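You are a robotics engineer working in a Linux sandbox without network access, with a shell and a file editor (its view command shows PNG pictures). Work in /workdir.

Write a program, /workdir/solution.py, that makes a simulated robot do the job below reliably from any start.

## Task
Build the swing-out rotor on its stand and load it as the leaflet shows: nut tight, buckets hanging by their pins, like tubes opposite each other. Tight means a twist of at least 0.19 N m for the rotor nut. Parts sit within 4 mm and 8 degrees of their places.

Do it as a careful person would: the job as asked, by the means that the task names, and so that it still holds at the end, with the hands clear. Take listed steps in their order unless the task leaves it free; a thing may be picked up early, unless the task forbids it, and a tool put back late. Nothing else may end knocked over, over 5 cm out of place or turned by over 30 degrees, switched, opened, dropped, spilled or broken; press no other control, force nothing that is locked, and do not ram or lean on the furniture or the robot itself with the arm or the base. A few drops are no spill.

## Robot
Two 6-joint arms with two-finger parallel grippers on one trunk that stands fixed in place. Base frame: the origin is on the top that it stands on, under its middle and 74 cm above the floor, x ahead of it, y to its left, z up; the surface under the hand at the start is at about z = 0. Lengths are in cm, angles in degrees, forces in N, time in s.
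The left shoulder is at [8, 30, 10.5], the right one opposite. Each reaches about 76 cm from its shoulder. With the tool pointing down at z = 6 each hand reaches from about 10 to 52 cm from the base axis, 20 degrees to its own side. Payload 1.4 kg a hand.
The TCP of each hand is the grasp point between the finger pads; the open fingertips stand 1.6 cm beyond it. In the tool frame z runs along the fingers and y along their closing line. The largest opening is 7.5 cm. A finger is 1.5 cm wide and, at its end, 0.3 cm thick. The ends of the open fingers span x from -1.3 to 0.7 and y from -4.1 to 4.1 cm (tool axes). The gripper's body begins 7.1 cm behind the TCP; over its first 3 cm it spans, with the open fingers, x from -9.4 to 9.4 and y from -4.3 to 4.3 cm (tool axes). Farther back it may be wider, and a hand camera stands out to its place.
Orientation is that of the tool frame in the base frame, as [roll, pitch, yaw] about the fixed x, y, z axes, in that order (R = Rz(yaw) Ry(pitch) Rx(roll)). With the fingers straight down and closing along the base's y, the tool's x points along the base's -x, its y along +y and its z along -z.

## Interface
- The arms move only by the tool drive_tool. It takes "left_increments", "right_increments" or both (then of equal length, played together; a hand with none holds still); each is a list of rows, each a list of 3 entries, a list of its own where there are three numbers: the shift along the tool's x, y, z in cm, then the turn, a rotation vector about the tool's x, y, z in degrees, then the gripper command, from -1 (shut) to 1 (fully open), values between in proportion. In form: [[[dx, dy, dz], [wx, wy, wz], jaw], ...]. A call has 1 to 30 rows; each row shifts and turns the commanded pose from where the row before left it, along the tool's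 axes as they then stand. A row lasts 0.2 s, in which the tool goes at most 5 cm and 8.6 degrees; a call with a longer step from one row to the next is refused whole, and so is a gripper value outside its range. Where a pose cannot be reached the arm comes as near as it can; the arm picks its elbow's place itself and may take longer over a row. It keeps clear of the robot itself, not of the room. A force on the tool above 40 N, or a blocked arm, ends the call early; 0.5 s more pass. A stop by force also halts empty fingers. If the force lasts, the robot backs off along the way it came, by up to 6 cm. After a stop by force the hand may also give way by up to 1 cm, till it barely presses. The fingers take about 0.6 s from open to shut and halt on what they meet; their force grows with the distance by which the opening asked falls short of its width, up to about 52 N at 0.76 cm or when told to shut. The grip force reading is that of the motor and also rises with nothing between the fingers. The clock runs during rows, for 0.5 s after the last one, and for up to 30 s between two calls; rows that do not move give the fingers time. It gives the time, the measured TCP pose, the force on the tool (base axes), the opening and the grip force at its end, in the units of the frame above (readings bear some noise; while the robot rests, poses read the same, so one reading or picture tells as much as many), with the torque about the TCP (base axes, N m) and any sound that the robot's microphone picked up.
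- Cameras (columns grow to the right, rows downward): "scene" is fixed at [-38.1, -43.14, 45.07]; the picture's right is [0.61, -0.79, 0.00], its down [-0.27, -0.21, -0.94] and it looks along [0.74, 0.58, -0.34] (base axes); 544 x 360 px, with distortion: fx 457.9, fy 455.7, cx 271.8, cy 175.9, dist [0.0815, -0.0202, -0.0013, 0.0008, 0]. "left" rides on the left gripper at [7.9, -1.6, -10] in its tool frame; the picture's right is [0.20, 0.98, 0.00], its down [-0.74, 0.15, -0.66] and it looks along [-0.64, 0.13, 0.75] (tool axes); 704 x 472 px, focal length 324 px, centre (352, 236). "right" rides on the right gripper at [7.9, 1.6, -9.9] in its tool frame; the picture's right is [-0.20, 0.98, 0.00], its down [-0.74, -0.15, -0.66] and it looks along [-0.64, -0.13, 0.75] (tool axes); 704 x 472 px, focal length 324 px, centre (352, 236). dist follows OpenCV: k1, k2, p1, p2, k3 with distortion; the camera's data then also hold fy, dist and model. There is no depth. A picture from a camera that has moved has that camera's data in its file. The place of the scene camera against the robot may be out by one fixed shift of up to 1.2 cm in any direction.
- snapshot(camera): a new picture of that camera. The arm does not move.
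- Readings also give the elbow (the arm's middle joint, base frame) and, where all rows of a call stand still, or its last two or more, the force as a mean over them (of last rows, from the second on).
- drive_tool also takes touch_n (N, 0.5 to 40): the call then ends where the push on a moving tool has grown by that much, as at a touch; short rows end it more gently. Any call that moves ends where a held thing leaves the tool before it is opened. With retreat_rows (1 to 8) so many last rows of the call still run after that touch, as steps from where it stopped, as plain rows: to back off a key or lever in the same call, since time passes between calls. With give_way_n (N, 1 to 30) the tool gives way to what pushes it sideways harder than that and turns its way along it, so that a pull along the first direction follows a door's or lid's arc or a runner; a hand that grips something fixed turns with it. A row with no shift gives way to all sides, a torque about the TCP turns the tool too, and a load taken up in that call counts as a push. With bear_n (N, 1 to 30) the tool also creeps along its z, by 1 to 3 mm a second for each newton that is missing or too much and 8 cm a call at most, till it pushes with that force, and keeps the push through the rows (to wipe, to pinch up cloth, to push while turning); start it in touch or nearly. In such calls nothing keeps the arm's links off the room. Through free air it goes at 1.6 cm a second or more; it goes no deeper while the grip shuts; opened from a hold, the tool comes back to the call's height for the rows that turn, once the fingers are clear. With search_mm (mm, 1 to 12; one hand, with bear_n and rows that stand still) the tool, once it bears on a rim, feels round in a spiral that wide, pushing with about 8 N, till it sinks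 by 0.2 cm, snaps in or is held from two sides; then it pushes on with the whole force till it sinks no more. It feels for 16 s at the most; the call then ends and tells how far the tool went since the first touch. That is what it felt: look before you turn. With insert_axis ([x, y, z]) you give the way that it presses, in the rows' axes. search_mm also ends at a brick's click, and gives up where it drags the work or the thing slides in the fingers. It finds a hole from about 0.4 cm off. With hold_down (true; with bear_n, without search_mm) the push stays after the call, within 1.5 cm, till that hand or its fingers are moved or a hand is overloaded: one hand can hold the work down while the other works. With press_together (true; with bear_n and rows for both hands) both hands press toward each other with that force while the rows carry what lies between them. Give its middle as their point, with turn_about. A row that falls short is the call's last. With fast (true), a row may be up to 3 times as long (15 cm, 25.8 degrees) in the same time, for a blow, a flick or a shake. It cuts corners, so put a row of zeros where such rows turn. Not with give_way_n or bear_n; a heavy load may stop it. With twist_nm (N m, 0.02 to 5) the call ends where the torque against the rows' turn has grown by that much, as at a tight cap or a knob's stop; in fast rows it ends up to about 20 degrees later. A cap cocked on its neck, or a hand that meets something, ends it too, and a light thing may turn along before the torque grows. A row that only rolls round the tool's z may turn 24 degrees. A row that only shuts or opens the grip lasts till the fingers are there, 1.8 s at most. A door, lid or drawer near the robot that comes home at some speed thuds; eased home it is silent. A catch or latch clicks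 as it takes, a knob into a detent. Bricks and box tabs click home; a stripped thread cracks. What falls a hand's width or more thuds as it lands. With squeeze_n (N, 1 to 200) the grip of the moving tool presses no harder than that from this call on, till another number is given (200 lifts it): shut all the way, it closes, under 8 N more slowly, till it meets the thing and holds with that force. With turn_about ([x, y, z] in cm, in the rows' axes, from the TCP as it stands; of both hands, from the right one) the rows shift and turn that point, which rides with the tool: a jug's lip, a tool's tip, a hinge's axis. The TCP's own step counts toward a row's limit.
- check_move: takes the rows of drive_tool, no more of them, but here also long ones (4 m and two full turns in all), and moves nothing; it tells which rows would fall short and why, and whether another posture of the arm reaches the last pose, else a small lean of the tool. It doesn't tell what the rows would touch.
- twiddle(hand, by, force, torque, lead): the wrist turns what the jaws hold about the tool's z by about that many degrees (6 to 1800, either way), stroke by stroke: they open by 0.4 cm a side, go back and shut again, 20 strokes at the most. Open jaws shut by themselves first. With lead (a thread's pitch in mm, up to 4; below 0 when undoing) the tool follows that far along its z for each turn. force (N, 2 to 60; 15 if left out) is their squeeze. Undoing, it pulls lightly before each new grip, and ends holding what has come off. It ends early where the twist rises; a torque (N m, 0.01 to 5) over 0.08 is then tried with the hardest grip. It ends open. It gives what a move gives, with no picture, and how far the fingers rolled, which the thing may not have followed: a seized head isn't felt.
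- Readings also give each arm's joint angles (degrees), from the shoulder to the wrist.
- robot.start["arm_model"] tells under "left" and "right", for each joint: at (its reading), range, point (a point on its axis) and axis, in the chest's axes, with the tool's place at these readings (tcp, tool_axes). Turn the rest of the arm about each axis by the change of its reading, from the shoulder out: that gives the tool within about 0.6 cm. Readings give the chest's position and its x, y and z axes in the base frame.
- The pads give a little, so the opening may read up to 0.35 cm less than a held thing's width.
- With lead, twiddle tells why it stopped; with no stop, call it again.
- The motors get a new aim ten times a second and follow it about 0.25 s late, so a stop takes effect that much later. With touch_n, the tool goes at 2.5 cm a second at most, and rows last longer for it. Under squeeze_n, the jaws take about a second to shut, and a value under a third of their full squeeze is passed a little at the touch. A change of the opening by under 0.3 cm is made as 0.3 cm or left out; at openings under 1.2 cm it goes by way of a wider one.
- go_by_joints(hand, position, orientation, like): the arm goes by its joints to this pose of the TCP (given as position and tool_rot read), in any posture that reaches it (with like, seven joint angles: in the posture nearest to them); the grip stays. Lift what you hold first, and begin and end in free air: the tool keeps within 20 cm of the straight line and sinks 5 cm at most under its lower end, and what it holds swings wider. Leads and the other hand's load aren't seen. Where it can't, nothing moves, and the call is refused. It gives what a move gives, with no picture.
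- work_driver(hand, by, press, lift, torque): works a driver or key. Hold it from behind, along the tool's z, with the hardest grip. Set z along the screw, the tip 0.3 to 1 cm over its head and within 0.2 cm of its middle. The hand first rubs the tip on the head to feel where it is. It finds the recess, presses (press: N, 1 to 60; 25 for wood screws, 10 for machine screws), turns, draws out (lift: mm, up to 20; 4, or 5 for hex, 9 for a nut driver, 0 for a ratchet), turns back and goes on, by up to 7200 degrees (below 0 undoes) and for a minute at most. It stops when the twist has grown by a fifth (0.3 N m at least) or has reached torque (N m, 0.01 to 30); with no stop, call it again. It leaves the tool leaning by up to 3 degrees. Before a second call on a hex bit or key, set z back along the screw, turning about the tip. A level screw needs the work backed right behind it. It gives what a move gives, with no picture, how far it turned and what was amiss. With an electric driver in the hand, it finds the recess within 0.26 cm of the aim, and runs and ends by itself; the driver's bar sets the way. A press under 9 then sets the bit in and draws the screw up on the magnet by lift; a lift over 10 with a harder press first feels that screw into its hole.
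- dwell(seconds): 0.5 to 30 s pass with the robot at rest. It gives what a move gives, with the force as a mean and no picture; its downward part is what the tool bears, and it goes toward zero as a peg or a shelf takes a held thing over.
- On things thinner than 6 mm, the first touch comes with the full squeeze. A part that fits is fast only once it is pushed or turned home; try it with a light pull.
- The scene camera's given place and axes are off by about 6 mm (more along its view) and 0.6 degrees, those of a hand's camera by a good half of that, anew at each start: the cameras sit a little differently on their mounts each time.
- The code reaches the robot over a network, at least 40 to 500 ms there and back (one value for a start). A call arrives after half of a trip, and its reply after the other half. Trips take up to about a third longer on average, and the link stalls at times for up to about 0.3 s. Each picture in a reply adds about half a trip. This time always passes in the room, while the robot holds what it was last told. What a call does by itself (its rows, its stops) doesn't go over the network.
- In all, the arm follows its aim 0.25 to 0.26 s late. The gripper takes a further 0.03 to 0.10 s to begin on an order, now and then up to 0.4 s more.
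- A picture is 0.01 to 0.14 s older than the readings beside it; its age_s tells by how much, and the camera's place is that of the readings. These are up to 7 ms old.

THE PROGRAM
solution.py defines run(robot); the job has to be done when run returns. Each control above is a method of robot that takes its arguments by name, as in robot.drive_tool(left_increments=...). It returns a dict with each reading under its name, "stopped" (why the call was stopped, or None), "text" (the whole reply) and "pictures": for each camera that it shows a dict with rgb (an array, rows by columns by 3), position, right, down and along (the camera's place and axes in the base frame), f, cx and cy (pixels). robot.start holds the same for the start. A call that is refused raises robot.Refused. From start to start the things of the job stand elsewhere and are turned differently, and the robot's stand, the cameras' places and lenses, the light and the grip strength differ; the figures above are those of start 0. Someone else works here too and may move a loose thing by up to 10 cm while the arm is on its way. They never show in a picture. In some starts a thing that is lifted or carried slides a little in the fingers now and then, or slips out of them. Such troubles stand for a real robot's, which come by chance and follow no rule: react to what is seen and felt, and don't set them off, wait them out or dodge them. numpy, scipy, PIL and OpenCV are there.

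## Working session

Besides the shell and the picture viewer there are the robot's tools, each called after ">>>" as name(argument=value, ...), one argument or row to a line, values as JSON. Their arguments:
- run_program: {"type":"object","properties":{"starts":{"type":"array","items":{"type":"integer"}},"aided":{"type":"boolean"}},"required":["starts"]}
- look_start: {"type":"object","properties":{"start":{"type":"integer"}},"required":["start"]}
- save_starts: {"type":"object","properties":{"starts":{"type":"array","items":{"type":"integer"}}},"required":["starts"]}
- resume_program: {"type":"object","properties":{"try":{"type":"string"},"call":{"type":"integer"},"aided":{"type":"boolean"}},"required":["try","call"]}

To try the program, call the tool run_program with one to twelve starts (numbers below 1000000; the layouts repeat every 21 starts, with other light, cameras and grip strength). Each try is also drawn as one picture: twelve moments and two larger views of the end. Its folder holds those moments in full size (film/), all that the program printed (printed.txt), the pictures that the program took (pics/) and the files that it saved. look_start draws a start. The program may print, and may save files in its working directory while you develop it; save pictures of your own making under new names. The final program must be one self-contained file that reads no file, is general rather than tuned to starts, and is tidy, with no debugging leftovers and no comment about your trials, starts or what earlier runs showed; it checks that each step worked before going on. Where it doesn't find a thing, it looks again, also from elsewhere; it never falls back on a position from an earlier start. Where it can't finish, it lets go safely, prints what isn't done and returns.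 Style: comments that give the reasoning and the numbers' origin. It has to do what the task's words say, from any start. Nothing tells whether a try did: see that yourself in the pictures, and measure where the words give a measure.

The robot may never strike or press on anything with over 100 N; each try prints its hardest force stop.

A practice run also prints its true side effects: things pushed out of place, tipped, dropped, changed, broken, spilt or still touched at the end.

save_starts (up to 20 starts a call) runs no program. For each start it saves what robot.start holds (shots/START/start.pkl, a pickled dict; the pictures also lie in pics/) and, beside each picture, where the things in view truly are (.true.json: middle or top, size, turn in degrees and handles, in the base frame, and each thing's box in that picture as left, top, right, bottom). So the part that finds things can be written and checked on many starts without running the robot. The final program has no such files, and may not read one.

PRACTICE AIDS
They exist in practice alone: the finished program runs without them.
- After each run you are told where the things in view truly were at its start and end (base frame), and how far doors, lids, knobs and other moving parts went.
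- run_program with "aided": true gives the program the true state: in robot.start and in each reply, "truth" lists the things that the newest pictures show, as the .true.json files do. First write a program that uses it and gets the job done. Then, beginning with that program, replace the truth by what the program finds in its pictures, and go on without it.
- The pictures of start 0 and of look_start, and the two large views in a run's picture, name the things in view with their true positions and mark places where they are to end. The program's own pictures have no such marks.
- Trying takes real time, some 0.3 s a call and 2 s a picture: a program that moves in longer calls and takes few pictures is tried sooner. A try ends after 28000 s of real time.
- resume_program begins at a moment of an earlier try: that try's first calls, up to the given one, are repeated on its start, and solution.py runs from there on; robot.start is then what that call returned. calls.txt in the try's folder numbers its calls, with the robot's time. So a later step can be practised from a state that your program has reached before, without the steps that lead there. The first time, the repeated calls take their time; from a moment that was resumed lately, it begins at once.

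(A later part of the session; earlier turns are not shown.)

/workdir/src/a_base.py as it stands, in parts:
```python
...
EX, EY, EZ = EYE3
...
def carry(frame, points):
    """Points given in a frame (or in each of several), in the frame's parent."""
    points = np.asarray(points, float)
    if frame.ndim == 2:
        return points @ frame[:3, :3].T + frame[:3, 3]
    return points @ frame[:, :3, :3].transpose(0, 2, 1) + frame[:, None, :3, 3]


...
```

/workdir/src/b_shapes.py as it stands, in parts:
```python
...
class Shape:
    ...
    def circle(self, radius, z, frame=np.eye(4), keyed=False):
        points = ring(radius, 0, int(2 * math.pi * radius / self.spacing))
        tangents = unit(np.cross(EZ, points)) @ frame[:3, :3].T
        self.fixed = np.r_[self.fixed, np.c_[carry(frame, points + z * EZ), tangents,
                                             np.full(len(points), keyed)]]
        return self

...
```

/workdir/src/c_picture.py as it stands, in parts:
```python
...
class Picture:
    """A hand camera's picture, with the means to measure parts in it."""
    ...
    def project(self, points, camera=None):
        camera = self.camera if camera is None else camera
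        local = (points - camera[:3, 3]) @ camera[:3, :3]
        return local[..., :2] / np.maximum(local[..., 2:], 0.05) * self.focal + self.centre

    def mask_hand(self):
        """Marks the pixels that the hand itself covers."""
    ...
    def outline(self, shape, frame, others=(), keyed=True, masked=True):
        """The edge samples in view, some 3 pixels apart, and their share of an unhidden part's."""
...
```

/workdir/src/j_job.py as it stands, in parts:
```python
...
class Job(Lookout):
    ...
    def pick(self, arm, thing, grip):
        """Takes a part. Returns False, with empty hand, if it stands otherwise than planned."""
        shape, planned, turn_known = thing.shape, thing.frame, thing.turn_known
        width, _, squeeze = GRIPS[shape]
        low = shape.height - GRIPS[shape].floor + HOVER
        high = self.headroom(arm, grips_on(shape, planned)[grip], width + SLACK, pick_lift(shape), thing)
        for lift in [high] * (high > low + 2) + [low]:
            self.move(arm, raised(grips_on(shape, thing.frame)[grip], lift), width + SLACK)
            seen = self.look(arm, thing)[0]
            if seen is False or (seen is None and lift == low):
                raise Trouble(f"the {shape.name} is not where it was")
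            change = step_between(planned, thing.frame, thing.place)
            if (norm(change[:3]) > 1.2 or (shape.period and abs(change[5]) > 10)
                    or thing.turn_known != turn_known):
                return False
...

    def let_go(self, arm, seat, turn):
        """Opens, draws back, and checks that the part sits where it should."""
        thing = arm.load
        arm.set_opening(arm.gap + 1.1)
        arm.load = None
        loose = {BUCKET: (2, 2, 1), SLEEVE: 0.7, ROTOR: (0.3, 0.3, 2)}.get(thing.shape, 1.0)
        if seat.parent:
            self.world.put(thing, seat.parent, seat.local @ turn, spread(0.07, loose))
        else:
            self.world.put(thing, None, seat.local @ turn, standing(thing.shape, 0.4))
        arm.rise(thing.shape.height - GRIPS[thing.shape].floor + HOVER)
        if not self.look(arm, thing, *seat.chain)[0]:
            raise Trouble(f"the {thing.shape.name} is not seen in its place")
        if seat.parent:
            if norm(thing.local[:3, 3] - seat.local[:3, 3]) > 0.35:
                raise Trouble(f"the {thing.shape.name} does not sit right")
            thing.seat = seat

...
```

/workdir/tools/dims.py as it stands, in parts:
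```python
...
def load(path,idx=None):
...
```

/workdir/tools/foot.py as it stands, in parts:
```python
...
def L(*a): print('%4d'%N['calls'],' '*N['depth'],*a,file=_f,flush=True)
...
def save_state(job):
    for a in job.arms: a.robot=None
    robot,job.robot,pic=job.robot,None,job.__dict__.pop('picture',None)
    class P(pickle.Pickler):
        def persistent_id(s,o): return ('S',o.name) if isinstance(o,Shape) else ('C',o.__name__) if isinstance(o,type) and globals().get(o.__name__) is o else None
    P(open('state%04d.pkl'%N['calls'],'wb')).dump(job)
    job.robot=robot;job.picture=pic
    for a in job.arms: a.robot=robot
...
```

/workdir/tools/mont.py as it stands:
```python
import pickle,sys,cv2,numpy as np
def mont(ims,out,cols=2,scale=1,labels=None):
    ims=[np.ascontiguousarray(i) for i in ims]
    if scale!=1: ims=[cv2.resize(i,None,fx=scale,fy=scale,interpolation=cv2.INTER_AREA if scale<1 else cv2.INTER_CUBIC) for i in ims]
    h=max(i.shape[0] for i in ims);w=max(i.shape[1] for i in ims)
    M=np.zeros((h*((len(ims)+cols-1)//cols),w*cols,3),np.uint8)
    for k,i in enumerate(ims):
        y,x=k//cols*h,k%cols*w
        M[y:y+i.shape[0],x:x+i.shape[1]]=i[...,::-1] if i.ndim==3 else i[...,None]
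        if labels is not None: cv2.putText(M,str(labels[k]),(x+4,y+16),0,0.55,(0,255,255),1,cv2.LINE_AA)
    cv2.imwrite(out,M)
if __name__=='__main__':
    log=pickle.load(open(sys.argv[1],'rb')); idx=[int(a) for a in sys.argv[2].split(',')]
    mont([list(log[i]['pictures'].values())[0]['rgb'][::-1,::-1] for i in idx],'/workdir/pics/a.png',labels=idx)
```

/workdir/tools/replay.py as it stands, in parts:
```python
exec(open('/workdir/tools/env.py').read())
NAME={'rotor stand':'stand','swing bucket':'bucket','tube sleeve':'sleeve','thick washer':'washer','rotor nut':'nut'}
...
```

```bash
cd /workdir && cat src/h_plan.py src/i_look.py tools/foot.py tools/build.py tools/env.py
```

```text
# ---------------------------------------------------------------------------- planning

# Balls that fill a finger, as (x, distance outward from the pad, z, radius), and the hand behind.
FINGER_BALLS = np.array([(x, out, z, radius) for xs, out, z, radius in (
    ((-0.5, 0.35), 0.1, 1.2, 0.3), ((-1.2, -0.4, 0.35), 0.15, 0.3, 0.42),
    ((-2.0, -0.9, 0.2), 0.25, -1.0, 0.6), ((-3.1, -1.6, 0.0), 0.5, -2.5, 0.85),
    ((-5.2, -2.8, -0.3), 0.85, -4.2, 1.2), ((-7.5, -4.2, -0.7), 1.3, -6.1, 1.55)) for x in xs])
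BODY_BALLS = np.array([(x, y, -9.0, 2.4) for x in (-7.2, -4.4, -1.6) for y in (-2.4, 2.4)]
                      + [(-4.4, 0, -13, 3.5), (-4.4, 0, -17, 3.8), (-8, 0, -17, 3.5), (3, 0, -12, 2)])
PAD = np.array([-0.1, 0, 0.9])  # the point of the pads that is set on a part's axis
ARM_FOOT = Shape("foot", 2, 5.6, 14.5).drum(5.6, 0, 14.5)
MAST = Shape("mast", 1, 10.0, 70.0).drum(5.2, 0, 10).box((-10, -3, 0), (1.5, 3, 70))
MAST_PLACE = (-2, 0, 0)  # the robot's camera mast, between the arms
YAWS, PITCHES = np.arange(0, 360, 10.0), np.arange(-12, 73, 6.0)
SLACK = 1.5  # by this much the fingers open wider than a part


def grips_on(shape, frame):
    """Tool poses that hold an upright part, for each of YAWS (from its own) and PITCHES."""
    axes = hand_axes(yaw_of(frame) + YAWS[:, None], PITCHES)
    dip = (-(FINGER_OUTLINE[1:4] - PAD) @ axes[..., 2, :, None])[..., 0].max(-1)
    pad = frame[:3, 3] + np.multiply.outer(GRIPS[shape].floor + dip, frame[:3, 2])
    return pose(pad - axes @ PAD, axes)


def over_turns(merits, period):
    """For each of YAWS, the best merit among the turns that leave a part looking the same."""
    return np.max([np.roll(merits, k, 0) for k in range(0, len(YAWS), int(period // 10) or 1)], 0)


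def load_balls(thing):
    """Balls that fill a held part, in the tool frame."""
    shape = thing.shape
    if shape is ROTOR:
        middles, radius = np.r_[ring(7, 0.6, 8), ring(4.2, 0.6, 8), ring(1.5, 0.6, 4)], 1.2
    else:
        radius = shape.radius + 0.5 * (shape is BUCKET)
        lowest = min(0.8 * radius, shape.height / 2)
        middles = np.outer(np.arange(lowest, shape.height, radius), EZ)
    return np.c_[carry(thing.local, middles), np.full(len(middles), radius)]


class Planner:
    """Judges poses by reach and by room, and finds ways between them."""

    def __init__(self):
        self.world = None
        self.random = np.random.default_rng(0)

    def balls(self, arm, tools, gap, load=None):
        """Middles and radii of the balls that fill the arm: hand and load first, then links."""
        fingers = [(FINGER_BALLS + (0, gap / 2, 0, 0)) * (1, side, 1, 1) for side in (1, -1)]
        camera = [*arm.eye.mount[:3, 3] - 0.5 * arm.eye.mount[:3, 2], 2.3]
        own = np.vstack([*fingers, BODY_BALLS, camera, *([load_balls(load)] if load else [])])
        joints = arm.linkage.solve(tools)[1]
        links = [joints[:, k] + share * (joints[:, k + 1] - joints[:, k])
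                 for k in (1, 2) for share in (0.4, 0.6, 0.8, 1.0)]
        return (np.concatenate([carry(tools, own[:, :3]), np.stack(links, 1)], 1),
                np.r_[own[:, 3], [4.2] * len(links)])

    def room(self, arm, tools, gap, load=None, skip=()):
        """For each tool pose, the least distance of arm and load from everything else."""
        middles, radii = self.balls(arm, tools, gap, load)
        hand = np.arange(len(radii)) < len(radii) - 8
        apart = np.minimum(middles[..., 2] - radii, 4.0)
        apart[:, :2 * len(FINGER_BALLS)] += 1.0  # the fingers are meant to come near the table
        other = next(each for each in self.world.hands if each is not arm)
        solids = [(thing.shape, thing.frame, True) for thing in self.world.things
                  if thing not in skip and thing is not arm.load]
        solids += [(MAST, pose(MAST_PLACE), True),
                   (ARM_FOOT, pose(other.linkage.base * (1, 1, 0)), True),
                   (ARM_FOOT, pose(arm.linkage.base * (1, 1, 0)), hand)]
        for shape, frame, which in solids:
            reach = math.hypot(shape.radius, shape.height / 2) + radii + 2
            near = which & (norm(middles - carry(frame, shape.height / 2 * EZ)) < reach)
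            if near.any():
                distance = shape.distance(carry(inv(frame), middles[near]))
                distance -= np.broadcast_to(radii, near.shape)[near] + 0.6 * (shape is LEAFLET)
                apart[near] = np.minimum(apart[near], distance)
        other_middles, other_radii = self.balls(other, other.true()[None], other.gap)
        big = other_radii > 1.1
        for middle, radius in zip(other_middles[0, big], other_radii[big]):
            if norm(tools[:, :3, 3] - middle).min() < 35:
                apart = np.minimum(apart, norm(middles - middle) - radii - radius - 2)
        # The hand's camera stands out toward the arm's own links.
        camera = 2 * len(FINGER_BALLS) + len(BODY_BALLS)
        own = norm(middles[:, ~hand] - middles[:, camera, None]).min(1) - 6.0
        return np.minimum(apart.min(1), own)

    def leeway(self, arm, tools):
        return arm.linkage.leeway(arm.to_read(tools, 1))[0]

    def merit(self, arm, tools, lift, gap, skip):
        """How good each pose is to work at and to leave upward; -inf where it will not do."""
        shape, tools = tools.shape[:-2], tools.reshape(-1, 4, 4)
        leeway = np.minimum(self.leeway(arm, tools), self.leeway(arm, raised(tools, lift)))
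        room = np.where(leeway > 1.5, 4.0, -1.0)
        for height in (0, 1.2, *np.arange(3, lift, 2.5), lift):
            fit = room > 0.3
            if fit.any():
                room[fit] = np.minimum(room[fit], self.room(arm, raised(tools[fit], height), gap,
                                                            skip=skip))
        outward = unit((tools[:, :3, 3] - arm.linkage.base) * (1, 1, 0))
        askew = np.degrees(np.arccos(np.clip((np.cross(tools[:, :3, 1], EZ) * outward).sum(1), -1, 1)))
        pitch = np.degrees(np.arccos(np.clip(-tools[:, 2, 2], -1, 1)))
        # A steep hand sees a seat best, and one in line with its arm moves most truly.
        merit = (2 * np.minimum(room, 1.6) + 0.3 * np.minimum(leeway, 6) - (askew / 70) ** 2
                 - (pitch / 28) ** 2)
        return np.where(room > 0.3, merit, -np.inf).reshape(shape)

    @staticmethod
    def posture(arm, tool):
        """Bearing, distance, height, yaw from the bearing and pitch: the terms of a way."""
        x, y, _ = tool[:3, 3] - arm.linkage.base
        bearing, (yaw, pitch) = math.degrees(math.atan2(y, x)), hand_angles(tool)
        return np.array([bearing, math.hypot(x, y), tool[2, 3], wrap(yaw - bearing), pitch])

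    @staticmethod
    def tools_at(arm, postures):
        bearing, out, height, yaw, pitch = np.array(postures, float).T
        places = arm.linkage.base * (1, 1, 0) + out[:, None] * heading(bearing)
        return pose(places + np.outer(height, EZ), hand_axes(bearing + yaw, pitch))

    @staticmethod
    def leg(start, end):
        """Postures from one to another, a row of at most 2.5 cm and 6 degrees apart."""
        change = end - start
        length = norm(change[:3] * (math.radians(max(start[1], end[1])), 1, 1))
        turn = math.hypot(max(abs(change[0] + change[3]), abs(change[3])), change[4])
        count = int(max(length / 2.5, turn / 6)) + 1
        return start + np.outer(np.arange(1, count + 1) / count, change)

    def route(self, arm, goal, gap):
        """Tool poses that lead to the goal: straight if possible, else higher and farther in."""
        ends = np.array([arm.true(), goal])
        start, end = (self.posture(arm, tool) for tool in ends)
        end_room = self.room(arm, ends, gap, arm.load) - 0.15
        least_leeway = min(1.5, self.leeway(arm, ends).min() - 0.5)

        def free(legs):
            tools = self.tools_at(arm, np.vstack(legs))
            away = norm(tools[:, None, :3, 3] - ends[:, :3, 3])
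            needed = np.minimum((end_room + 0.25 * away).min(1), 1.4)
            good = self.leeway(arm, tools) > least_leeway
            if good.any():
                good[good] = self.room(arm, tools[good], gap, arm.load) > needed[good]
            return [part.all() for part in np.split(good, np.cumsum([len(leg) for leg in legs])[:-1])]

        def stops(posture, count):
            """Postures in free air that can be reached straight from this one."""
            rise, back, unwind, tip = self.random.random((4, count)) ** np.c_[[0.8, 2.5, 2, 2]]
            tried = posture + np.c_[self.random.normal(0, 12, count) * back,
                                    -back * (posture[1] - 20), rise * max(4, 30 - posture[2]),
                                    -unwind * posture[3], tip * (38 - posture[4])]
            return [posture, *tried[free([self.leg(posture, each) for each in tried])]]

        way = [self.leg(start, end)]
        for count in (12, 40, 120, None):
            if all(free(way)):
                return [*self.tools_at(arm, np.vstack(way))[:-1], goal]
            if count:
                ways = [[self.leg(start, a), self.leg(a, b), self.leg(b, end)]
                        for a, b in itertools.product(stops(start, count), stops(end, count))]
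                ways = sorted(ways, key=lambda legs: sum(map(len, legs)))[::len(ways) // 100 + 1]
                way = next(itertools.compress(ways, free([legs[1] for legs in ways])), way)
        raise Trouble(f"no free way for the {arm.side} arm")
# ---------------------------------------------------------------------------- looking

# Postures for looking round, as Planner.posture() gives them for the left arm. On the near ring
# the fingertips stay over the tallest parts (12.5 cm) and well short of the leaflet.
NEAR_RING, FAR_RING, PARKED = (17, 16.5, 0, 4), (27, 21, 0, 14), (55, 21, 22, 0, 18)
NEAR_BEARINGS = {"left": (-15, -50, -85, 20, 60, 105), "right": (0, -45, -90, -20, 45)}
FAR_BEARINGS = {"left": (75, 42, 12, -18, -50), "right": (10, -22, -55)}
SLIPPED, BUMPED = spread(0.4, 6), spread((0.5, 0.5, 0.02), (0.1, 0.1, 6))


class Lookout:
    """Keeps the map up to date, and moves the arms through it."""

    def __init__(self, robot):
        self.robot = robot
        self.arms = [Arm(robot, side) for side in ("left", "right")]
        self.world = self.table = None
        self.planner = Planner()
        self.last_seen = {}

    def snapshot(self, arm):
        return Picture(self.robot.snapshot(camera=arm.side)["pictures"][arm.side], arm)

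    @staticmethod
    def mirrored(arm, posture):
        return np.array(posture, float) * (1 if arm.side == "left" else (-1, 1, 1, -1, 1))

    def survey(self):
        """Looks round with both hands, learns their errors and maps the table."""
        pictures = []
        for arm in self.arms:  # nothing is known yet, so straight up and in, then along the ring
            here = self.planner.posture(arm, arm.read)
            way = [here, (here[0], here[1], 16, here[3], 8), (here[0], 24, 19, 0, 12)]
            for k, posture in enumerate([*((b, *NEAR_RING) for b in NEAR_BEARINGS[arm.side]), PARKED]):
                way.append(self.mirrored(arm, posture))
                legs = [self.planner.leg(*np.array(pair)) for pair in zip(way, way[1:])]
                arm.follow(self.planner.tools_at(arm, np.vstack(legs)), OPEN if k < 3 else 0.0)
                way = way[-1:]
                pictures.append(self.snapshot(arm))
                if k < 3:
                    arm.eye.calibrate(pictures[-1])
            arm.parked = True
        self.map_from(pictures)
        for arm in self.arms:
            for bearing in FAR_BEARINGS[arm.side]:
                goal = self.planner.tools_at(arm, [self.mirrored(arm, (bearing, *FAR_RING))])
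                if self.planner.room(arm, goal, 0.0)[0] > 3:
                    self.move(arm, goal[0])
                    pictures.append(self.snapshot(arm))
        self.map_from(pictures)

    def map_from(self, pictures):
        """Makes the map afresh from these pictures."""
        world = self.world = self.planner.world = Map(self.arms)
        postures = [arm.read for arm in self.arms]
        for arm in self.arms:
            own = [picture for picture in pictures if picture.hand is arm]
            for picture in own:
                picture.mask_hand()
            tints = sorted((picture.greenest() for picture in own), key=sum)
            arm.eye.table_tint = np.median(tints[:len(tints) * 2 // 3], 0)
        # The first round learns the hands' errors from the parts that can't be mistaken.
        for shapes in ((STAND, SLEEVE, BUCKET), PARTS, ()):
            if shapes is PARTS:
                world.things.clear()
                world.find_leaflet(pictures)
            for thing in world.things:
                thing.merit = 0.0
            for picture in pictures:
                world.begin(picture)
                for thing in world.in_view(picture, 75):
                    seen = world.measure(picture, thing)
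                    thing.merit += 0 if seen is None else 1 if seen else -0.7
                    if seen and not shapes:
                        world.turn(picture, thing)
                for shape in shapes:
                    world.discover(picture, shape)
                picture.colours.clear()
            for shape in PARTS:
                ranked = sorted(world.of(shape), key=lambda thing: -thing.merit)
                for rank, thing in enumerate(ranked):
                    if thing.merit <= 0 or rank >= shape.count + bool(shapes):
                        world.things.remove(thing)
        self.place_rack()
        self.table = world.from_above(pictures, TABLE)
        for arm, read in zip(self.arms, postures):
            arm.read = read

    def place_rack(self):
        """The rack is not looked for: its tubes stand in a row along its middle."""
        tubes = [tube for tube in self.world.of(*TUBES) if tube.parent is None]
        if len(tubes) == 4:
            places = np.array([tube.place * (1, 1, 0) for tube in tubes])
            row = np.linalg.svd(places - places.mean(0))[2][0]
            frame = upright(places.mean(0), math.degrees(math.atan2(row[1], row[0])))
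            rack = self.world.of(RACK) or [self.world.add(RACK, frame, spread(0, 0))]
            rack[0].local = frame

    def lose(self, thing):
        self.last_seen[thing.shape] = thing.place
        self.world.things.remove(thing)

    def missing(self):
        return [shape for shape in PARTS if len(self.world.of(shape)) < shape.count]

    def look(self, arm, *wanted):
        """Takes a picture and measures all in it. Tells for each wanted thing if it was seen."""
        world, picture = self.world, self.snapshot(arm)
        world.begin(picture)
        seen = {}
        for thing in world.in_view(picture, 45):
            if thing in wanted or thing.parent is None:
                seen[thing] = world.measure(picture, thing, most_surprise=20)
        for thing, was_seen in seen.items():
            if not was_seen and (thing in wanted or was_seen is False):
                seen[thing] = world.measure(picture, thing, SLIPPED if thing.parent else BUMPED)
            if seen[thing] and not thing.seat:
                world.turn(picture, thing)
            if thing.parent is None and thing.shape in PARTS and seen[thing] is not None:
                thing.merit = 1.0 if seen[thing] else min(thing.merit, 1) - 0.6 - (thing in wanted)
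                if thing.merit < 0 and thing.shape is not STAND:
                    self.lose(thing)
        for shape in self.missing():
            world.discover(picture, shape)
        self.picture = picture
        return [seen.get(thing) for thing in wanted]

    def move(self, arm, goal, opening=None):
        """Takes an arm to a pose by a free way, once the other one is out of the way."""
        for other in self.arms:
            if other is not arm:
                self.park(other)
        self.travel(arm, goal, opening)

    def travel(self, arm, goal, opening=None):
        gap = arm.gap if opening is None else max(arm.gap, opening)
        arm.follow(self.planner.route(arm, goal, gap), opening)

    def park(self, arm):
        if not arm.parked:
            self.travel(arm, self.planner.tools_at(arm, [self.mirrored(arm, PARKED)])[0])
            arm.parked = True

    def views_of(self, place):
        """Arms and postures from which a place is in view, from over all that stands."""
        for short, aside in ((7, 0), (16, 0), (5, 22), (5, -22), (-2, 0)):
            for arm in sorted(self.arms, key=lambda arm: norm(place - arm.linkage.base))[:1 + (short == 7)]:
                bearing, out = self.planner.posture(arm, pose(place))[:2]
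                out = np.clip(out - short, 15, 52)
                yield arm, (bearing + aside * 25 / out, out, 16.5, -1.3 * aside, max(5, 1.5 * out - 40))

    def search(self, shapes):
        """Looks for missing parts: around where one was last, and then everywhere."""
        views = [view for shape in shapes if shape in self.last_seen
                 for view in self.views_of(self.last_seen[shape])]
        views += [(arm, self.mirrored(arm, (bearing + shift, *posture)))
                  for shift in (12, -12) for arm in self.arms for posture in (FAR_RING, NEAR_RING)
                  for bearing in sorted(NEAR_BEARINGS[arm.side])]
        for arm, posture in views:
            if not set(shapes) & set(self.missing()):
                return
            goals = raised(self.planner.tools_at(arm, [posture])[0], np.array([0.0, 3.0]))
            good = (self.planner.leeway(arm, goals) > 2) & (self.planner.room(arm, goals, 0.0) > 1.5)
            if good.any():
                self.move(arm, goals[good][0], 0.0)
                self.look(arm)
import pickle,time,traceback,functools
DEV=dict(stop=None)
NAME={'rotor stand':'stand','swing bucket':'bucket','tube sleeve':'sleeve','thick washer':'washer','rotor nut':'nut'}
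np.set_printoptions(suppress=True,linewidth=200,precision=2)
_f=open('dev.txt','a');N=dict(calls=0,pics=0,depth=0,t=0)
def L(*a): print('%4d'%N['calls'],' '*N['depth'],*a,file=_f,flush=True)
def _d(x):
    if isinstance(x,Arm): return x.side[0].upper()
    if isinstance(x,Thing): return '%s%s'%(x.shape.name,x.place.round(1))
    if isinstance(x,Seat): return 'seat(%s %s)'%(x.parent.shape.name if x.parent else 'table',x.frame[:3,3].round(1))
    if isinstance(x,Shape): return x.name
    if isinstance(x,np.ndarray): return str(x[:3,3].round(1)) if x.shape==(4,4) else str(x.round(2)) if x.size<8 else '..'
    if isinstance(x,(list,tuple)): return '('+','.join(map(_d,x))+')' if len(x)<7 else '..'
    return '%.2f'%x if isinstance(x,float) else str(x)
def trace(cls,name,post=None):
    f=getattr(cls,name,None)
    if f is None: return
    def g(self,*a,**k):
        N['depth']+=1;t=time.process_time()
        try: r=f(self,*a,**k)
        except Trouble as e: N['depth']-=1;L(name,*map(_d,a),'!!',e);raise
        N['depth']-=1;L(name,*(map(_d,a) if name not in('sight','lower','insert','bring') else ()),'->',_d(r) if r is not None else '',post(self,*a) if post else '',*(['%.1fs'%(time.process_time()-t)] if time.process_time()-t>2 else []));return r
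    setattr(cls,name,g)
def _post(self,arm,*a): return 'posture %s'%Planner.posture(arm,arm.true()).round(0)
for n in 'plan inspect insert let_go survey screw recover search fit_one check'.split(): trace(Job,n)
trace(Job,'pick',lambda s,arm,*a:'gap %.2f %s'%(arm.gap,_post(s,arm)));trace(Job,'bring',_post)
def _rel(s,arm,seat,*a):
    m=step_between(seat.frame,arm.load.frame,arm.load.place);return 'rel %s tilt %.1f twist %.1f F %s'%(m[:3].round(2),tilt_of(arm.load.frame),wrap(m[5],arm.load.shape.period or 1e-3),arm.reply[arm.side+'_contact_force'])
for n in 'sight lower'.split(): trace(Job,n,_rel)
_arr,_run=Arm.arrive,Arm.run;TR=[]
def arun(self,*a,**k): _run(self,*a,**k);TR.append(self.true())
def arrive(self,goal,pivot,*a,**k):
    TR.clear()
    try: _arr(self,goal,pivot,*a,**k)
    finally: L('arrive z%.1f'%pivot[2],*[(10*step_between(t,goal,pivot)[:3]).round(1) for t in TR],'rot %.1f'%norm(step_between(TR[-1],goal,pivot)[3:]) if TR else '')
Arm.arrive,Arm.run=arrive,arun
_wig=Job.wiggle
def wig(self,arm,seat,*a): L('before wiggle h %.2f aim-read %.2f'%(self.height_over(arm,seat),arm.aim[2,3]-arm.read[2,3]),arm.reply[arm.side+'_contact_force']);return _wig(self,arm,seat,*a)
Job.wiggle=wig
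NOTES=[]
def _note(self,p,t,fit,su):
    if isinstance(t,Thing) and fit is not None: NOTES.append((t,fit,su))
Map.note=_note
_look=Lookout.look
def look(self,arm,*wanted):
    NOTES.clear();before=set(self.world.things);r=_look(self,arm,*wanted)
    out=['%s q%.2f s%.2f x%.0f'%(t.shape.name[:3],f.quality,f.share,su) for t,f,su in NOTES if t in wanted or f.share>0.5 and(f.quality<0.5 or su>20)]
    ch=['%s%s'%('+' if t not in before else '-',_d(t)) for t in before^set(self.world.things)]
    L('look#%d'%(N['pics']-1),arm.side[0],r,' | '.join(out),*ch)
    p=self.picture;pickle.dump(dict(camera=p.camera,mount=arm.eye.mount,gap=p.gap,things=[(t.shape.name,t.frame,t.turn_known,t in wanted) for t in self.world.things],truth=N.get('truth')),open('look%03d.pkl'%(N['pics']-1),'wb'))
    return r
Lookout.look=look
_play=Arm.play
def play(self,*a,**k):
    r=_play(self,*a,**k)
    if r: L('STOP',r,self.reply['text'][:300].replace('\n',' '))
    return r
Arm.play=play
class Proxy:
    def __init__(s,robot): s.r=robot;s.start=robot.start;s.Refused=robot.Refused;s.log=[];s.survey=True
    def __getattr__(s,n):
        f=getattr(s.r,n)
        def g(**k):
            r=f(**k);N['calls']+=1
            if n=='snapshot':
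                N['truth']=r.get('truth');cv2.imwrite('p%03d.png'%N['pics'],r['pictures'][k['camera']]['rgb'][...,::-1]);N['pics']+=1
                if s.survey: r['cam']=k['camera'];r['gap']=[a for a in s.job.arms if a.side==k['camera']][0].gap;s.log.append(r)
            return r
        return g
def save_state(job):
    for a in job.arms: a.robot=None
    robot,job.robot,pic=job.robot,None,job.__dict__.pop('picture',None)
    class P(pickle.Pickler):
        def persistent_id(s,o): return ('S',o.name) if isinstance(o,Shape) else ('C',o.__name__) if isinstance(o,type) and globals().get(o.__name__) is o else None
    P(open('state%04d.pkl'%N['calls'],'wb')).dump(job)
    job.robot=robot;job.picture=pic
    for a in job.arms: a.robot=robot
def load_state(path,robot):
    class U(pickle.Unpickler):
        def persistent_load(s,k): return globals()[k[1]] if k[0]=='C' else [v for v in globals().values() if isinstance(v,Shape) and v.name==k[1]][0]
    job=U(open(path,'rb')).load();job.robot=robot;N['calls']=int(path[-8:-4])
    for a in job.arms: a.robot=robot
    return job
_fit=Job.fit_one
def fit_one(self,*a):
    save_state(self);L('=== state saved',_d(a));return _fit(self,*a)
Job.fit_one=fit_one
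_survey=Job.survey
def survey(self):
    try: _survey(self)
    finally:
        if self.robot.survey: pickle.dump((self.robot.start,self.robot.log),open('log.pkl','wb'));self.robot.survey=False;self.robot.log=[]
    L(' '.join('%s/%.0f'%(_d(t),t.merit)+('y%.0f'%yaw_of(t.frame) if t.shape.period and t.turn_known else '') for t in self.world.things),[s.name for s in self.missing()])
    L([a.errors[:6].round(1) for a in self.arms])
Job.survey=survey
def main(robot):
    robot.job=Job(robot);robot.job.build()
def run(robot):
    try: main(Proxy(robot))
    except Exception as e:
        L(traceback.format_exc()[-600:] if not isinstance(e,Trouble) else e);print('EXC',repr(e))
    L('cpu %.0f'%time.process_time(),'pics',N['pics'])
import glob,sys,os
def source(dev=False):
    return '\n\n\n'.join(open(f).read().strip('\n') for f in sorted(glob.glob('/workdir/src/[a-y]_*.py')))+'\n'
if __name__=='__main__':
    s=source()
    for extra in sys.argv[1:]: s+='\n\n'+open(extra).read()
    compile(s,'solution.py','exec');open('/workdir/solution.py','w').write(s);print(len(s.splitlines()),'lines')
import sys,glob,pickle,json,time;sys.path.append('/workdir/tools')
from mont import mont
for _f in sorted(glob.glob('/workdir/src/[a-y]_*.py')): exec(compile(open(_f).read(),_f,'exec'))
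np.set_printoptions(suppress=True,linewidth=200,precision=2)
def read_pose(d,s): return pose(d[s+'_position'],Rotation.from_euler('xyz',d[s+'_tool_rot'],degrees=True).as_matrix())
def overlay(p,rgb,items,sc=2,crop=None):
    im=cv2.resize(rgb,None,fx=sc,fy=sc,interpolation=cv2.INTER_CUBIC);allu=[]
    for shape,fr,keyed,col in items:
        e,_=p.outline(shape,fr,(),keyed);uv=(p.project(carry(fr,e[:,:3]))+0.5)*sc;allu.append(uv)
        for u in uv: cv2.circle(im,(int(u[0]),int(u[1])),1 if sc>2 else 0,col,-1)
    if crop:
        c=np.vstack(allu);c=(c.min(0)+c.max(0))/2;x,y=np.clip(c-crop/2,0,np.array(im.shape[1::-1])-crop).astype(int);im=im[y:y+crop,x:x+crop]
    return im[::-1,::-1]
```

```bash
cd /workdir && python3 - <<'E'
import re
p='src/j_job.py';s=open(p).read()
s=s.replace("for lift in [high] * (high > low + 2) + [low]:","for lift in [high, low] if high > low + 2 else [low]:")
s=s.replace('''    def let_go(self, arm, seat, turn):''','''    def screw(self, arm, seat):
        raise SystemExit

    def let_go(self, arm, seat, turn):''')
open(p,'w').write(s)
p='tools/foot.py';s=open(p).read()
s=s.replace("def main(robot):","""_screw=Job.screw
def screw(self,*a):
    save_state(self);L('=== state saved before screw');return _screw(self,*a)
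Job.screw=screw
def main(robot):""").replace("except Exception as e:\n        L(traceback","except (Exception,SystemExit) as e:\n        L(traceback")
open(p,'w').write(s)
E
python3 tools/build.py tools/foot.py
```

```text
1882 lines
```

>>> run_program(
  starts=[0],
  aided=true,
)

```text
start 0: the program ran to its end; ended at 914 s after 489 calls; force stops 0; side effects: none; picture: runs/012_start0/film.png
truly, at the start (base frame, cm): rotor stand middle [35.1, 18.9, 6.3], turned -13.0 degrees; collar middle [33.8, 2.3, 0.6], turned -135.0 degrees; rotor middle [20.4, 39.6, 1.3], turned 86.0 degrees; thick washer middle [24.2, 21.9, 0.4], turned -73.0 degrees; swing bucket middle [12.7, 56.7, 4.0], turned -167.0 degrees; tube sleeve middle [38.7, 30.3, 4.3], turned 139.0 degrees; yellow tube middle [46.4, -3.7, 6.6], turned -101.0 degrees; swing bucket middle [20.7, 61.7, 4.0], turned -8.0 degrees; tube sleeve middle [18.0, 9.5, 4.3], turned -111.0 degrees; red tube middle [43.9, -16.7, 6.6], turned -101.0 degrees; swing bucket middle [41.5, 46.6, 4.0], turned -25.0 degrees; tube sleeve middle [35.3, -22.6, 4.3], turned -45.0 degrees; yellow tube middle [45.6, -8.1, 6.6], turned -101.0 degrees; swing bucket middle [42.6, 37.1, 4.0], turned 100.0 degrees; tube sleeve middle [14.9, -14.1, 4.3], turned -22.0 degrees; red tube middle [44.8, -12.4, 6.6], turned -101.0 degrees
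truly, at the end (base frame, cm): rotor stand middle [35.1, 18.9, 6.3], turned -13.0 degrees; rotor middle [35.0, 18.8, 9.1], turned -12.0 degrees; thick washer middle [24.2, 21.9, 0.4], turned -73.0 degrees; swing bucket middle [12.7, 56.7, 4.0], turned -167.0 degrees; tube sleeve middle [38.7, 30.3, 4.3], turned 139.0 degrees; yellow tube middle [46.4, -3.7, 6.6], turned -101.0 degrees; swing bucket middle [20.7, 61.7, 4.0], turned -8.0 degrees; tube sleeve middle [18.0, 9.5, 4.3], turned -111.0 degrees; swing bucket middle [41.5, 46.6, 4.0], turned -25.0 degrees; tube sleeve middle [35.3, -22.6, 4.3], turned -45.0 degrees; yellow tube middle [45.6, -8.1, 6.6], turned -101.0 degrees; swing bucket middle [42.6, 37.1, 4.0], turned 100.0 degrees; tube sleeve middle [14.9, -14.1, 4.3], turned -22.0 degrees; rotor nut middle [20.6, -6.9, 0.9], turned 59.0 degrees; tube holder middle [45.2, -10.2, 3.5], turned -101.0 degrees
the stand is not where it was
the rotor is not where it was
no rotor can be reached
no rotor can be reached
no rotor can be reached
no rotor can be reached
EXC Trouble('no rotor can be reached')
```

```bash
cd /workdir && cut -c1-230 runs/012_start0/dev.txt
```

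```text
  43  survey ->   20.3s
  43  leaflet[62.6 23.8 -0. ]/7y-97 stand[35.1 18.7 -0. ]/10y-12 sleeve[38.8 30.3  0. ]/6 bucket[41.6 46.7  0. ]/7 rotor[20.3 39.6  0. ]/6y-4 yellow tube[45.7 -8.4  0.6]/8 collar[33.7  2.1 -0. ]/10 washer[24.1 21.9 -0. ]/4 sleeve[
  43  [array([ 0.2,  0.4, -0. ,  0.2, -0.5, -2.3]), array([-0.4,  0.2,  0.3, -1.4,  0.9, -0.6])]
  46   look#21 l [True] sta q0.77 s0.78 x5
  48   look#22 l [True] sta q0.71 s0.67 x5
  48  inspect stand[35.1 18.8 -0. ] 2 -> 2 
  48  search (collar) ->  
  48  === state saved ((collar))
  48   plan collar[33.7  2.1 -0. ] seat(stand [35.1 18.7  6.6]) -> (9.06,L,(1,3),seat(stand [35.1 18.7  6.6])) 
  50    look#23 l [True] col q0.89 s1.00 x2
  52    look#24 l [True] col q0.88 s1.00 x6
  54    arrive z1.7 [-0.6  0.7 -8.6] [ 1.  -0.2  0.6] rot 0.5
  55    look#25 l [True] col q0.84 s1.00 x13
  57   pick L collar[33.5  2.2  9.3] (1,3) -> True gap 3.32 posture [-45.  39.  11.  -4.   4.]
  58    bring -> [0. 0. 0.] posture [-21.  31.  15.   3.   6.]
  59     look#26 l [True, True] sta q0.77 s0.73 x9 | col q0.90 s0.68 x1
  59    sight ->  rel [ 0.34 -0.17  6.82] tilt 0.7 twist -0.0 F [-4.5, 0.8, -2.3]
  61    arrive z12.8 [-2.7 -0.6  7. ] [-0.1  0.3 -1.3] rot 0.2
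  62     look#27 l [True, True] sta q0.75 s0.73 x31 | col q0.89 s0.69 x1 | sta q0.76 s0.73 x4
  62    sight ->  rel [0.08 0.07 6.31] tilt 0.1 twist -0.0 F [1.9, -0.7, 1.5]
  66    arrive z10.5 [ 1.1  0.1 -1.4] [-0.7 -0.8 -0.3] [1.4 0.5 1. ] [-0.8 -1.   1.5] rot 0.6
  67     look#28 l [True, True] sta q0.73 s0.69 x7 | col q0.92 s0.65 x1
  67    sight ->  rel [0.09 0.06 3.69] tilt 0.5 twist -0.0 F [1.4, -0.3, 0.8]
  69    arrive z10.5 [ 0.3  0.8 -0.4] [-0.3 -0.1 -0.1] rot 0.3
  70     look#29 l [True, True] sta q0.73 s0.69 x21 | col q0.88 s0.64 x0 | sta q0.73 s0.69 x1
  70    sight ->  rel [-0.04 -0.09  3.89] tilt 0.1 twist -0.0 F [1.7, -0.1, 1.5]
  71    arrive z10.5 [-0.2  0.2  0.1] rot 0.1
  72     look#30 l [True, True] sta q0.74 s0.69 x12 | col q0.91 s0.65 x0
  72    sight ->  rel [0.07 0.02 3.87] tilt 0.1 twist -0.0 F [2.4, -0.3, 0.9]
  75    arrive z10.5 [ 1.  -1.2  2. ] [-0.8  0.4 -2.5] [-0.3 -0.1  0.2] rot 0.1
  76     look#31 l [True, True] sta q0.73 s0.69 x2 | col q0.89 s0.65 x0
  76    sight ->  rel [ 0.06 -0.    3.89] tilt 0.1 twist 0.0 F [1.1, 0.4, 0.8]
  77    lower -> True rel [ 0.13 -0.    3.31] tilt 0.2 twist 0.0 F [1.1, -0.9, 0.5]
  80    lower -> True rel [0.07 0.1  0.06] tilt 0.4 twist -0.0 F [1.0, -0.3, 0.2]
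  80   insert -> [0. 0. 0.] 
  83    look#32 l [True, True] sta q0.68 s0.66 x11 | col q0.92 s0.85 x1
  83   let_go L seat(stand [35.1 18.8  6.6]) [0. 0. 0.] ->  
  83  fit_one (collar) ->   2.3s
  83  search (rotor) ->  
  83  === state saved ((rotor))
  83   plan rotor[20.3 39.6  0. ] seat(stand [35.1 18.8  7.8]) -> (9.64,L,(7,3),seat(stand [35.1 18.8  7.8])) 
  85    look#33 l [True] rot q0.92 s0.91 x4
  87    look#34 l [True] rot q0.91 s0.81 x2
  89    arrive z2.9 [-0.5 -2.4 -2.7] [0.2 0.2 0.3] rot 0.2
  90    look#35 l [True] rot q0.84 s0.77 x3
  92   pick L rotor[19.9 39.4  7.6] (7,3) -> True gap 3.52 posture [34. 17. 10. 32.  4.]
  93    bring -> [0. 0. 0.] posture [-21.  31.  16. -13.   5.]
  94     look#36 l [True, None] rot q0.80 s0.75 x1 | sta q0.85 s0.20 x1 | sta q0.87 s0.19 x0
  94    sight L seat(stand [35.1 18.8  7.8]) !! the stand is not where it was
  94   insert L seat(stand [35.1 18.8  7.8]) !! the stand is not where it was
  94  fit_one (rotor) !! the stand is not where it was
  96  recover ->  
  96  search (rotor) ->  
  96  === state saved ((rotor))
  96   plan rotor[35.  18.7 13.6] seat(stand [35.1 18.8  7.8]) -> (9.63,L,(8,4),seat(stand [35.1 18.8  7.8])) 
  98    look#37 l [False] rot q0.14 s0.78 x23 | rot q0.13 s0.76 x8
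  98   pick L rotor[35.  18.1 15.8] (8,4) !! the rotor is not where it was
  98  fit_one (rotor) !! the rotor is not where it was
 100  recover ->  
 102   look#38 l [] 
 104   look#39 l [] 
 106   look#40 l [] lea q0.93 s0.73 x244 | lea q0.86 s0.72 x157
 108   look#41 l [] 
 110   look#42 l [] sta q0.33 s0.50 x8 | lea q0.76 s0.76 x22 | lea q0.86 s0.77 x181
 112   look#43 l [] 
 114   look#44 l [] sta q0.44 s0.72 x7 | sta q0.44 s0.72 x7
 116   look#45 l [] lea q0.99 s0.91 x250 | lea q0.99 s0.91 x236
 118   look#46 l [] 
 120   look#47 l [] 
 122   look#48 l [] 
 125   look#49 l [] 
 127   look#50 l [] 
 129   look#51 l [] 
 131   look#52 l [] 
 133   look#53 l [] 
 135   look#54 l [] 
 138   look#55 r [] 
 140   look#56 r [] 
 142   look#57 r [] 
 144   look#58 r [] 
 146   look#59 r [] 
 148   look#60 r [] 
 150   look#61 r [] 
 152   look#62 r [] 
 154   look#63 r [] 
 156   look#64 r [] 
 159   look#65 l [] 
 161   look#66 l [] sta q0.49 s0.70 x3 | sta q0.49 s0.70 x2
 163   look#67 l [] 
 165   look#68 l [] 
 167   look#69 l [] 
 170   look#70 l [] 
 172   look#71 l [] 
 174   look#72 l [] 
 176   look#73 l [] 
 178   look#74 l [] 
 181   look#75 r [] 
 183   look#76 r [] 
 185   look#77 r [] 
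 187   look#78 r [] 
 189   look#79 r [] 
 191   look#80 r [] 
 193   look#81 r [] 
 195   look#82 r [] 
 195  search (rotor) ->   6.9s
 195  === state saved ((rotor))
 195  fit_one (rotor) !! no rotor can be reached
 197  recover ->  
 200   look#83 l [] 
 202   look#84 l [] 
 204   look#85 l [] lea q0.97 s0.75 x241 | lea q0.87 s0.75 x153
 206   look#86 l [] 
 208   look#87 l [] lea q0.88 s0.79 x233 | lea q1.00 s0.80 x270
 210   look#88 l [] 
 212   look#89 l [] sta q0.42 s0.75 x13 | sta q0.43 s0.75 x8
 214   look#90 l [] sta q0.45 s0.51 x2 | lea q0.99 s0.90 x245 | sta q0.48 s0.50 x2 | lea q0.99 s0.90 x231
 216   look#91 l [] 
 218   look#92 l [] 
 220   look#93 l [] 
 223   look#94 l [] 
 225   look#95 l [] 
 227   look#96 l [] 
 229   look#97 l [] 
 231   look#98 l [] 
 233   look#99 l [] 
 236   look#100 r [] 
 238   look#101 r [] 
 240   look#102 r [] 
 242   look#103 r [] 
 244   look#104 r [] 
 246   look#105 r [] 
 248   look#106 r [] 
 250   look#107 r [] 
 252   look#108 r [] 
 254   look#109 r [] 
 257   look#110 l [] 
 259   look#111 l [] sta q0.48 s0.71 x6 | sta q0.48 s0.71 x4
 261   look#112 l [] 
 263   look#113 l [] 
 265   look#114 l [] 
 268   look#115 l [] 
 270   look#116 l [] 
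 272   look#117 l [] sta q0.48 s0.87 x4 | sta q0.48 s0.87 x3
 274   look#118 l [] 
 276   look#119 l [] 
 279   look#120 r [] 
 281   look#121 r [] 
 283   look#122 r [] 
 285   look#123 r [] 
 287   look#124 r [] 
 289   look#125 r [] 
 291   look#126 r [] 
 293   look#127 r [] 
 293  search (rotor) ->   7.0s
 293  === state saved ((rotor))
 293  fit_one (rotor) !! no rotor can be reached
 295  recover ->  
 298   look#128 l [] 
 300   look#129 l [] 
 302   look#130 l [] lea q0.95 s0.74 x230 | lea q0.91 s0.73 x146
 304   look#131 l [] 
 306   look#132 l [] sta q0.39 s0.50 x3 | lea q0.75 s0.76 x24 | sta q0.42 s0.50 x2 | lea q0.83 s0.76 x36
 308   look#133 l [] 
 310   look#134 l [] sta q0.41 s0.75 x4 | sta q0.43 s0.75 x4
 312   look#135 l [] lea q0.89 s0.90 x186 | lea q0.99 s0.91 x213
 314   look#136 l [] 
 316   look#137 l [] 
 318   look#138 l [] 
 321   look#139 l [] 
 323   look#140 l [] 
 325   look#141 l [] 
 327   look#142 l [] 
 329   look#143 l [] 
 331   look#144 l [] 
 334   look#145 r [] 
 336   look#146 r [] 
 338   look#147 r [] 
 340   look#148 r [] 
 342   look#149 r [] 
 344   look#150 r [] 
 346   look#151 r [] 
 348   look#152 r [] 
 350   look#153 r [] 
 352   look#154 r [] 
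 355   look#155 l [] 
 357   look#156 l [] sta q0.46 s0.76 x5 | sta q0.45 s0.76 x3
 359   look#157 l [] 
 361   look#158 l [] 
 363   look#159 l [] 
 366   look#160 l [] 
 368   look#161 l [] 
 370   look#162 l [] sta q0.50 s0.87 x3
 372   look#163 l [] 
 374   look#164 l [] 
 377   look#165 r [] 
 379   look#166 r [] 
 381   look#167 r [] 
 383   look#168 r [] 
 385   look#169 r [] 
 387   look#170 r [] 
 389   look#171 r [] 
 391   look#172 r [] 
 391  search (rotor) ->   7.1s
 391  === state saved ((rotor))
 391  fit_one (rotor) !! no rotor can be reached
 393  recover ->  
 396   look#173 l [] 
 398   look#174 l [] 
 400   look#175 l [] lea q0.97 s0.72 x238 | lea q0.90 s0.72 x155
 402   look#176 l [] 
 404   look#177 l [] sta q0.39 s0.51 x2 | lea q0.81 s0.78 x31 | sta q0.38 s0.51 x1 | lea q0.82 s0.78 x33
 406   look#178 l [] 
 408   look#179 l [] sta q0.46 s0.78 x8 | sta q0.43 s0.78 x4
 410   look#180 l [] lea q0.91 s0.92 x195 | lea q0.99 s0.92 x212
 412   look#181 l [] 
 414   look#182 l [] 
 416   look#183 l [] 
 419   look#184 l [] 
 421   look#185 l [] 
 423   look#186 l [] 
 425   look#187 l [] 
 427   look#188 l [] 
 429   look#189 l [] 
 432   look#190 r [] 
 434   look#191 r [] 
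 436   look#192 r [] 
 438   look#193 r [] 
 440   look#194 r [] 
 442   look#195 r [] 
 444   look#196 r [] 
 446   look#197 r [] 
 448   look#198 r [] 
 450   look#199 r [] 
 453   look#200 l [] 
 455   look#201 l [] sta q0.49 s0.75 x4 | sta q0.49 s0.76 x2
 457   look#202 l [] 
 459   look#203 l [] 
 461   look#204 l [] 
 464   look#205 l [] 
 466   look#206 l [] 
 468   look#207 l [] sta q0.46 s0.87 x5 | sta q0.48 s0.86 x2
 470   look#208 l [] 
 472   look#209 l [] 
 475   look#210 r [] 
 477   look#211 r [] 
 479   look#212 r [] 
 481   look#213 r [] 
 483   look#214 r [] 
 485   look#215 r [] 
 487   look#216 r [] 
 489   look#217 r [] 
 489  search (rotor) ->   7.2s
 489  === state saved ((rotor))
 489  fit_one (rotor) !! no rotor can be reached
 489  no rotor can be reached
 489  cpu 53 pics 218
```

View /workdir/runs/012_start0/film.png

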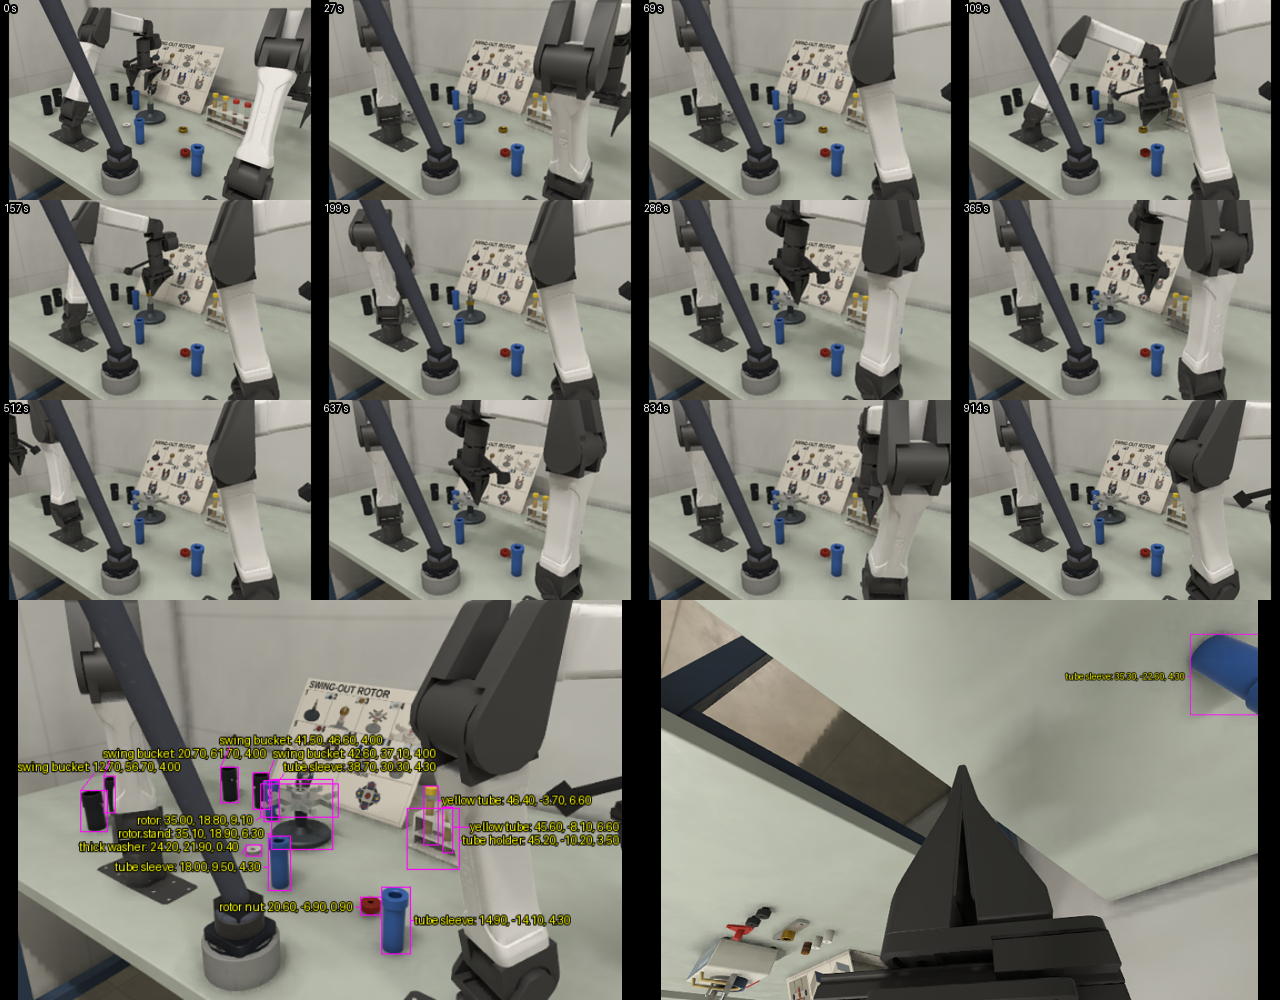

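```bash
cd /workdir && cat tools/mont.py && cat > tools/show.py <<'E'
# usage: show.py RUN n1 n2 ... [-s scale] : looks with the map's outlines drawn in
import sys;exec(open('/workdir/tools/env.py').read())
a=sys.argv[1:];opt={}
while len(a)>2 and a[-2].startswith('-'): opt[a[-2]]=a[-1];a=a[:-2]
run=glob.glob('/workdir/runs/%s*'%a[0])[0];sc=float(opt.get('-s',1));crop=int(opt.get('-c',0))
SH={v.name:v for v in list(globals().values()) if isinstance(v,Shape)}
class H: pass
ims=[]
for n in a[1:]:
    rgb=cv2.imread(run+'/p%03d.png'%int(n))[...,::-1].copy()
    try: d=pickle.load(open(run+'/look%03d.pkl'%int(n),'rb'))
    except Exception: ims.append(cv2.resize(rgb,None,fx=sc,fy=sc)[::-1,::-1]);continue
    h=H();h.eye=H();h.eye.mount=h.eye.given_mount=d['mount'];h.gap=d['gap']
    p=Picture(dict(f=d.get('f',324),cx=352,cy=236,right=EX,down=EY,along=EZ,position=(0,0,0),rgb=rgb),h);p.camera=d['camera'];p.mask_hand()
    im=cv2.resize(rgb,None,fx=sc,fy=sc,interpolation=cv2.INTER_CUBIC);mid=[]
    for i,(name,fr,tk,w) in enumerate(d['things']):
        if name=='rack' and '-r' not in opt: continue
        e,_=p.outline(SH[name],fr,[(SH[o[0]],o[1]) for j,o in enumerate(d['things']) if j!=i],tk) if name!='rack' else (np.array([(x,y,z) for x in(-9,9) for y in(-3.1,3.1) for z in np.linspace(0,7,30)]),0)
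        uv=(p.project(carry(fr,e[:,:3]))+0.5)*sc
        if w and not mid and len(uv): mid=[uv.mean(0)]
        if '-n' not in opt:
          for u in uv[::int(opt.get('-e',1))]: cv2.circle(im,(int(u[0]),int(u[1])),0 if sc<2.5 else 1,(0,255,0) if w else (255,0,255),-1)
    if crop:
        c=mid[0] if mid else np.array([300,300])*sc;x,y=np.clip(c-crop/2,0,np.array(im.shape[1::-1])-crop).astype(int);im=im[y:y+crop,x:x+crop]
    im=np.ascontiguousarray(im[::-1,::-1]);cv2.putText(im,n,(4,16),0,0.6,(255,255,0),2);ims.append(im)
cols=int(opt.get('-w',max(1,min(len(ims),1500//ims[0].shape[1]))))
while len(ims)%cols: ims.append(0*ims[0])
cv2.imwrite('/workdir/pics/show.png',np.vstack([np.hstack(ims[i:i+cols]) for i in range(0,len(ims),cols)])[...,::-1])
E
python3 tools/show.py 012 28 36 -s 1
```

```text
import pickle,sys,cv2,numpy as np
def mont(ims,out,cols=2,scale=1,labels=None):
    ims=[np.ascontiguousarray(i) for i in ims]
    if scale!=1: ims=[cv2.resize(i,None,fx=scale,fy=scale,interpolation=cv2.INTER_AREA if scale<1 else cv2.INTER_CUBIC) for i in ims]
    h=max(i.shape[0] for i in ims);w=max(i.shape[1] for i in ims)
    M=np.zeros((h*((len(ims)+cols-1)//cols),w*cols,3),np.uint8)
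    for k,i in enumerate(ims):
        y,x=k//cols*h,k%cols*w
        M[y:y+i.shape[0],x:x+i.shape[1]]=i[...,::-1] if i.ndim==3 else i[...,None]
        if labels is not None: cv2.putText(M,str(labels[k]),(x+4,y+16),0,0.55,(0,255,255),1,cv2.LINE_AA)
    cv2.imwrite(out,M)
if __name__=='__main__':
    log=pickle.load(open(sys.argv[1],'rb')); idx=[int(a) for a in sys.argv[2].split(',')]
    mont([list(log[i]['pictures'].values())[0]['rgb'][::-1,::-1] for i in idx],'/workdir/pics/a.png',labels=idx)
```

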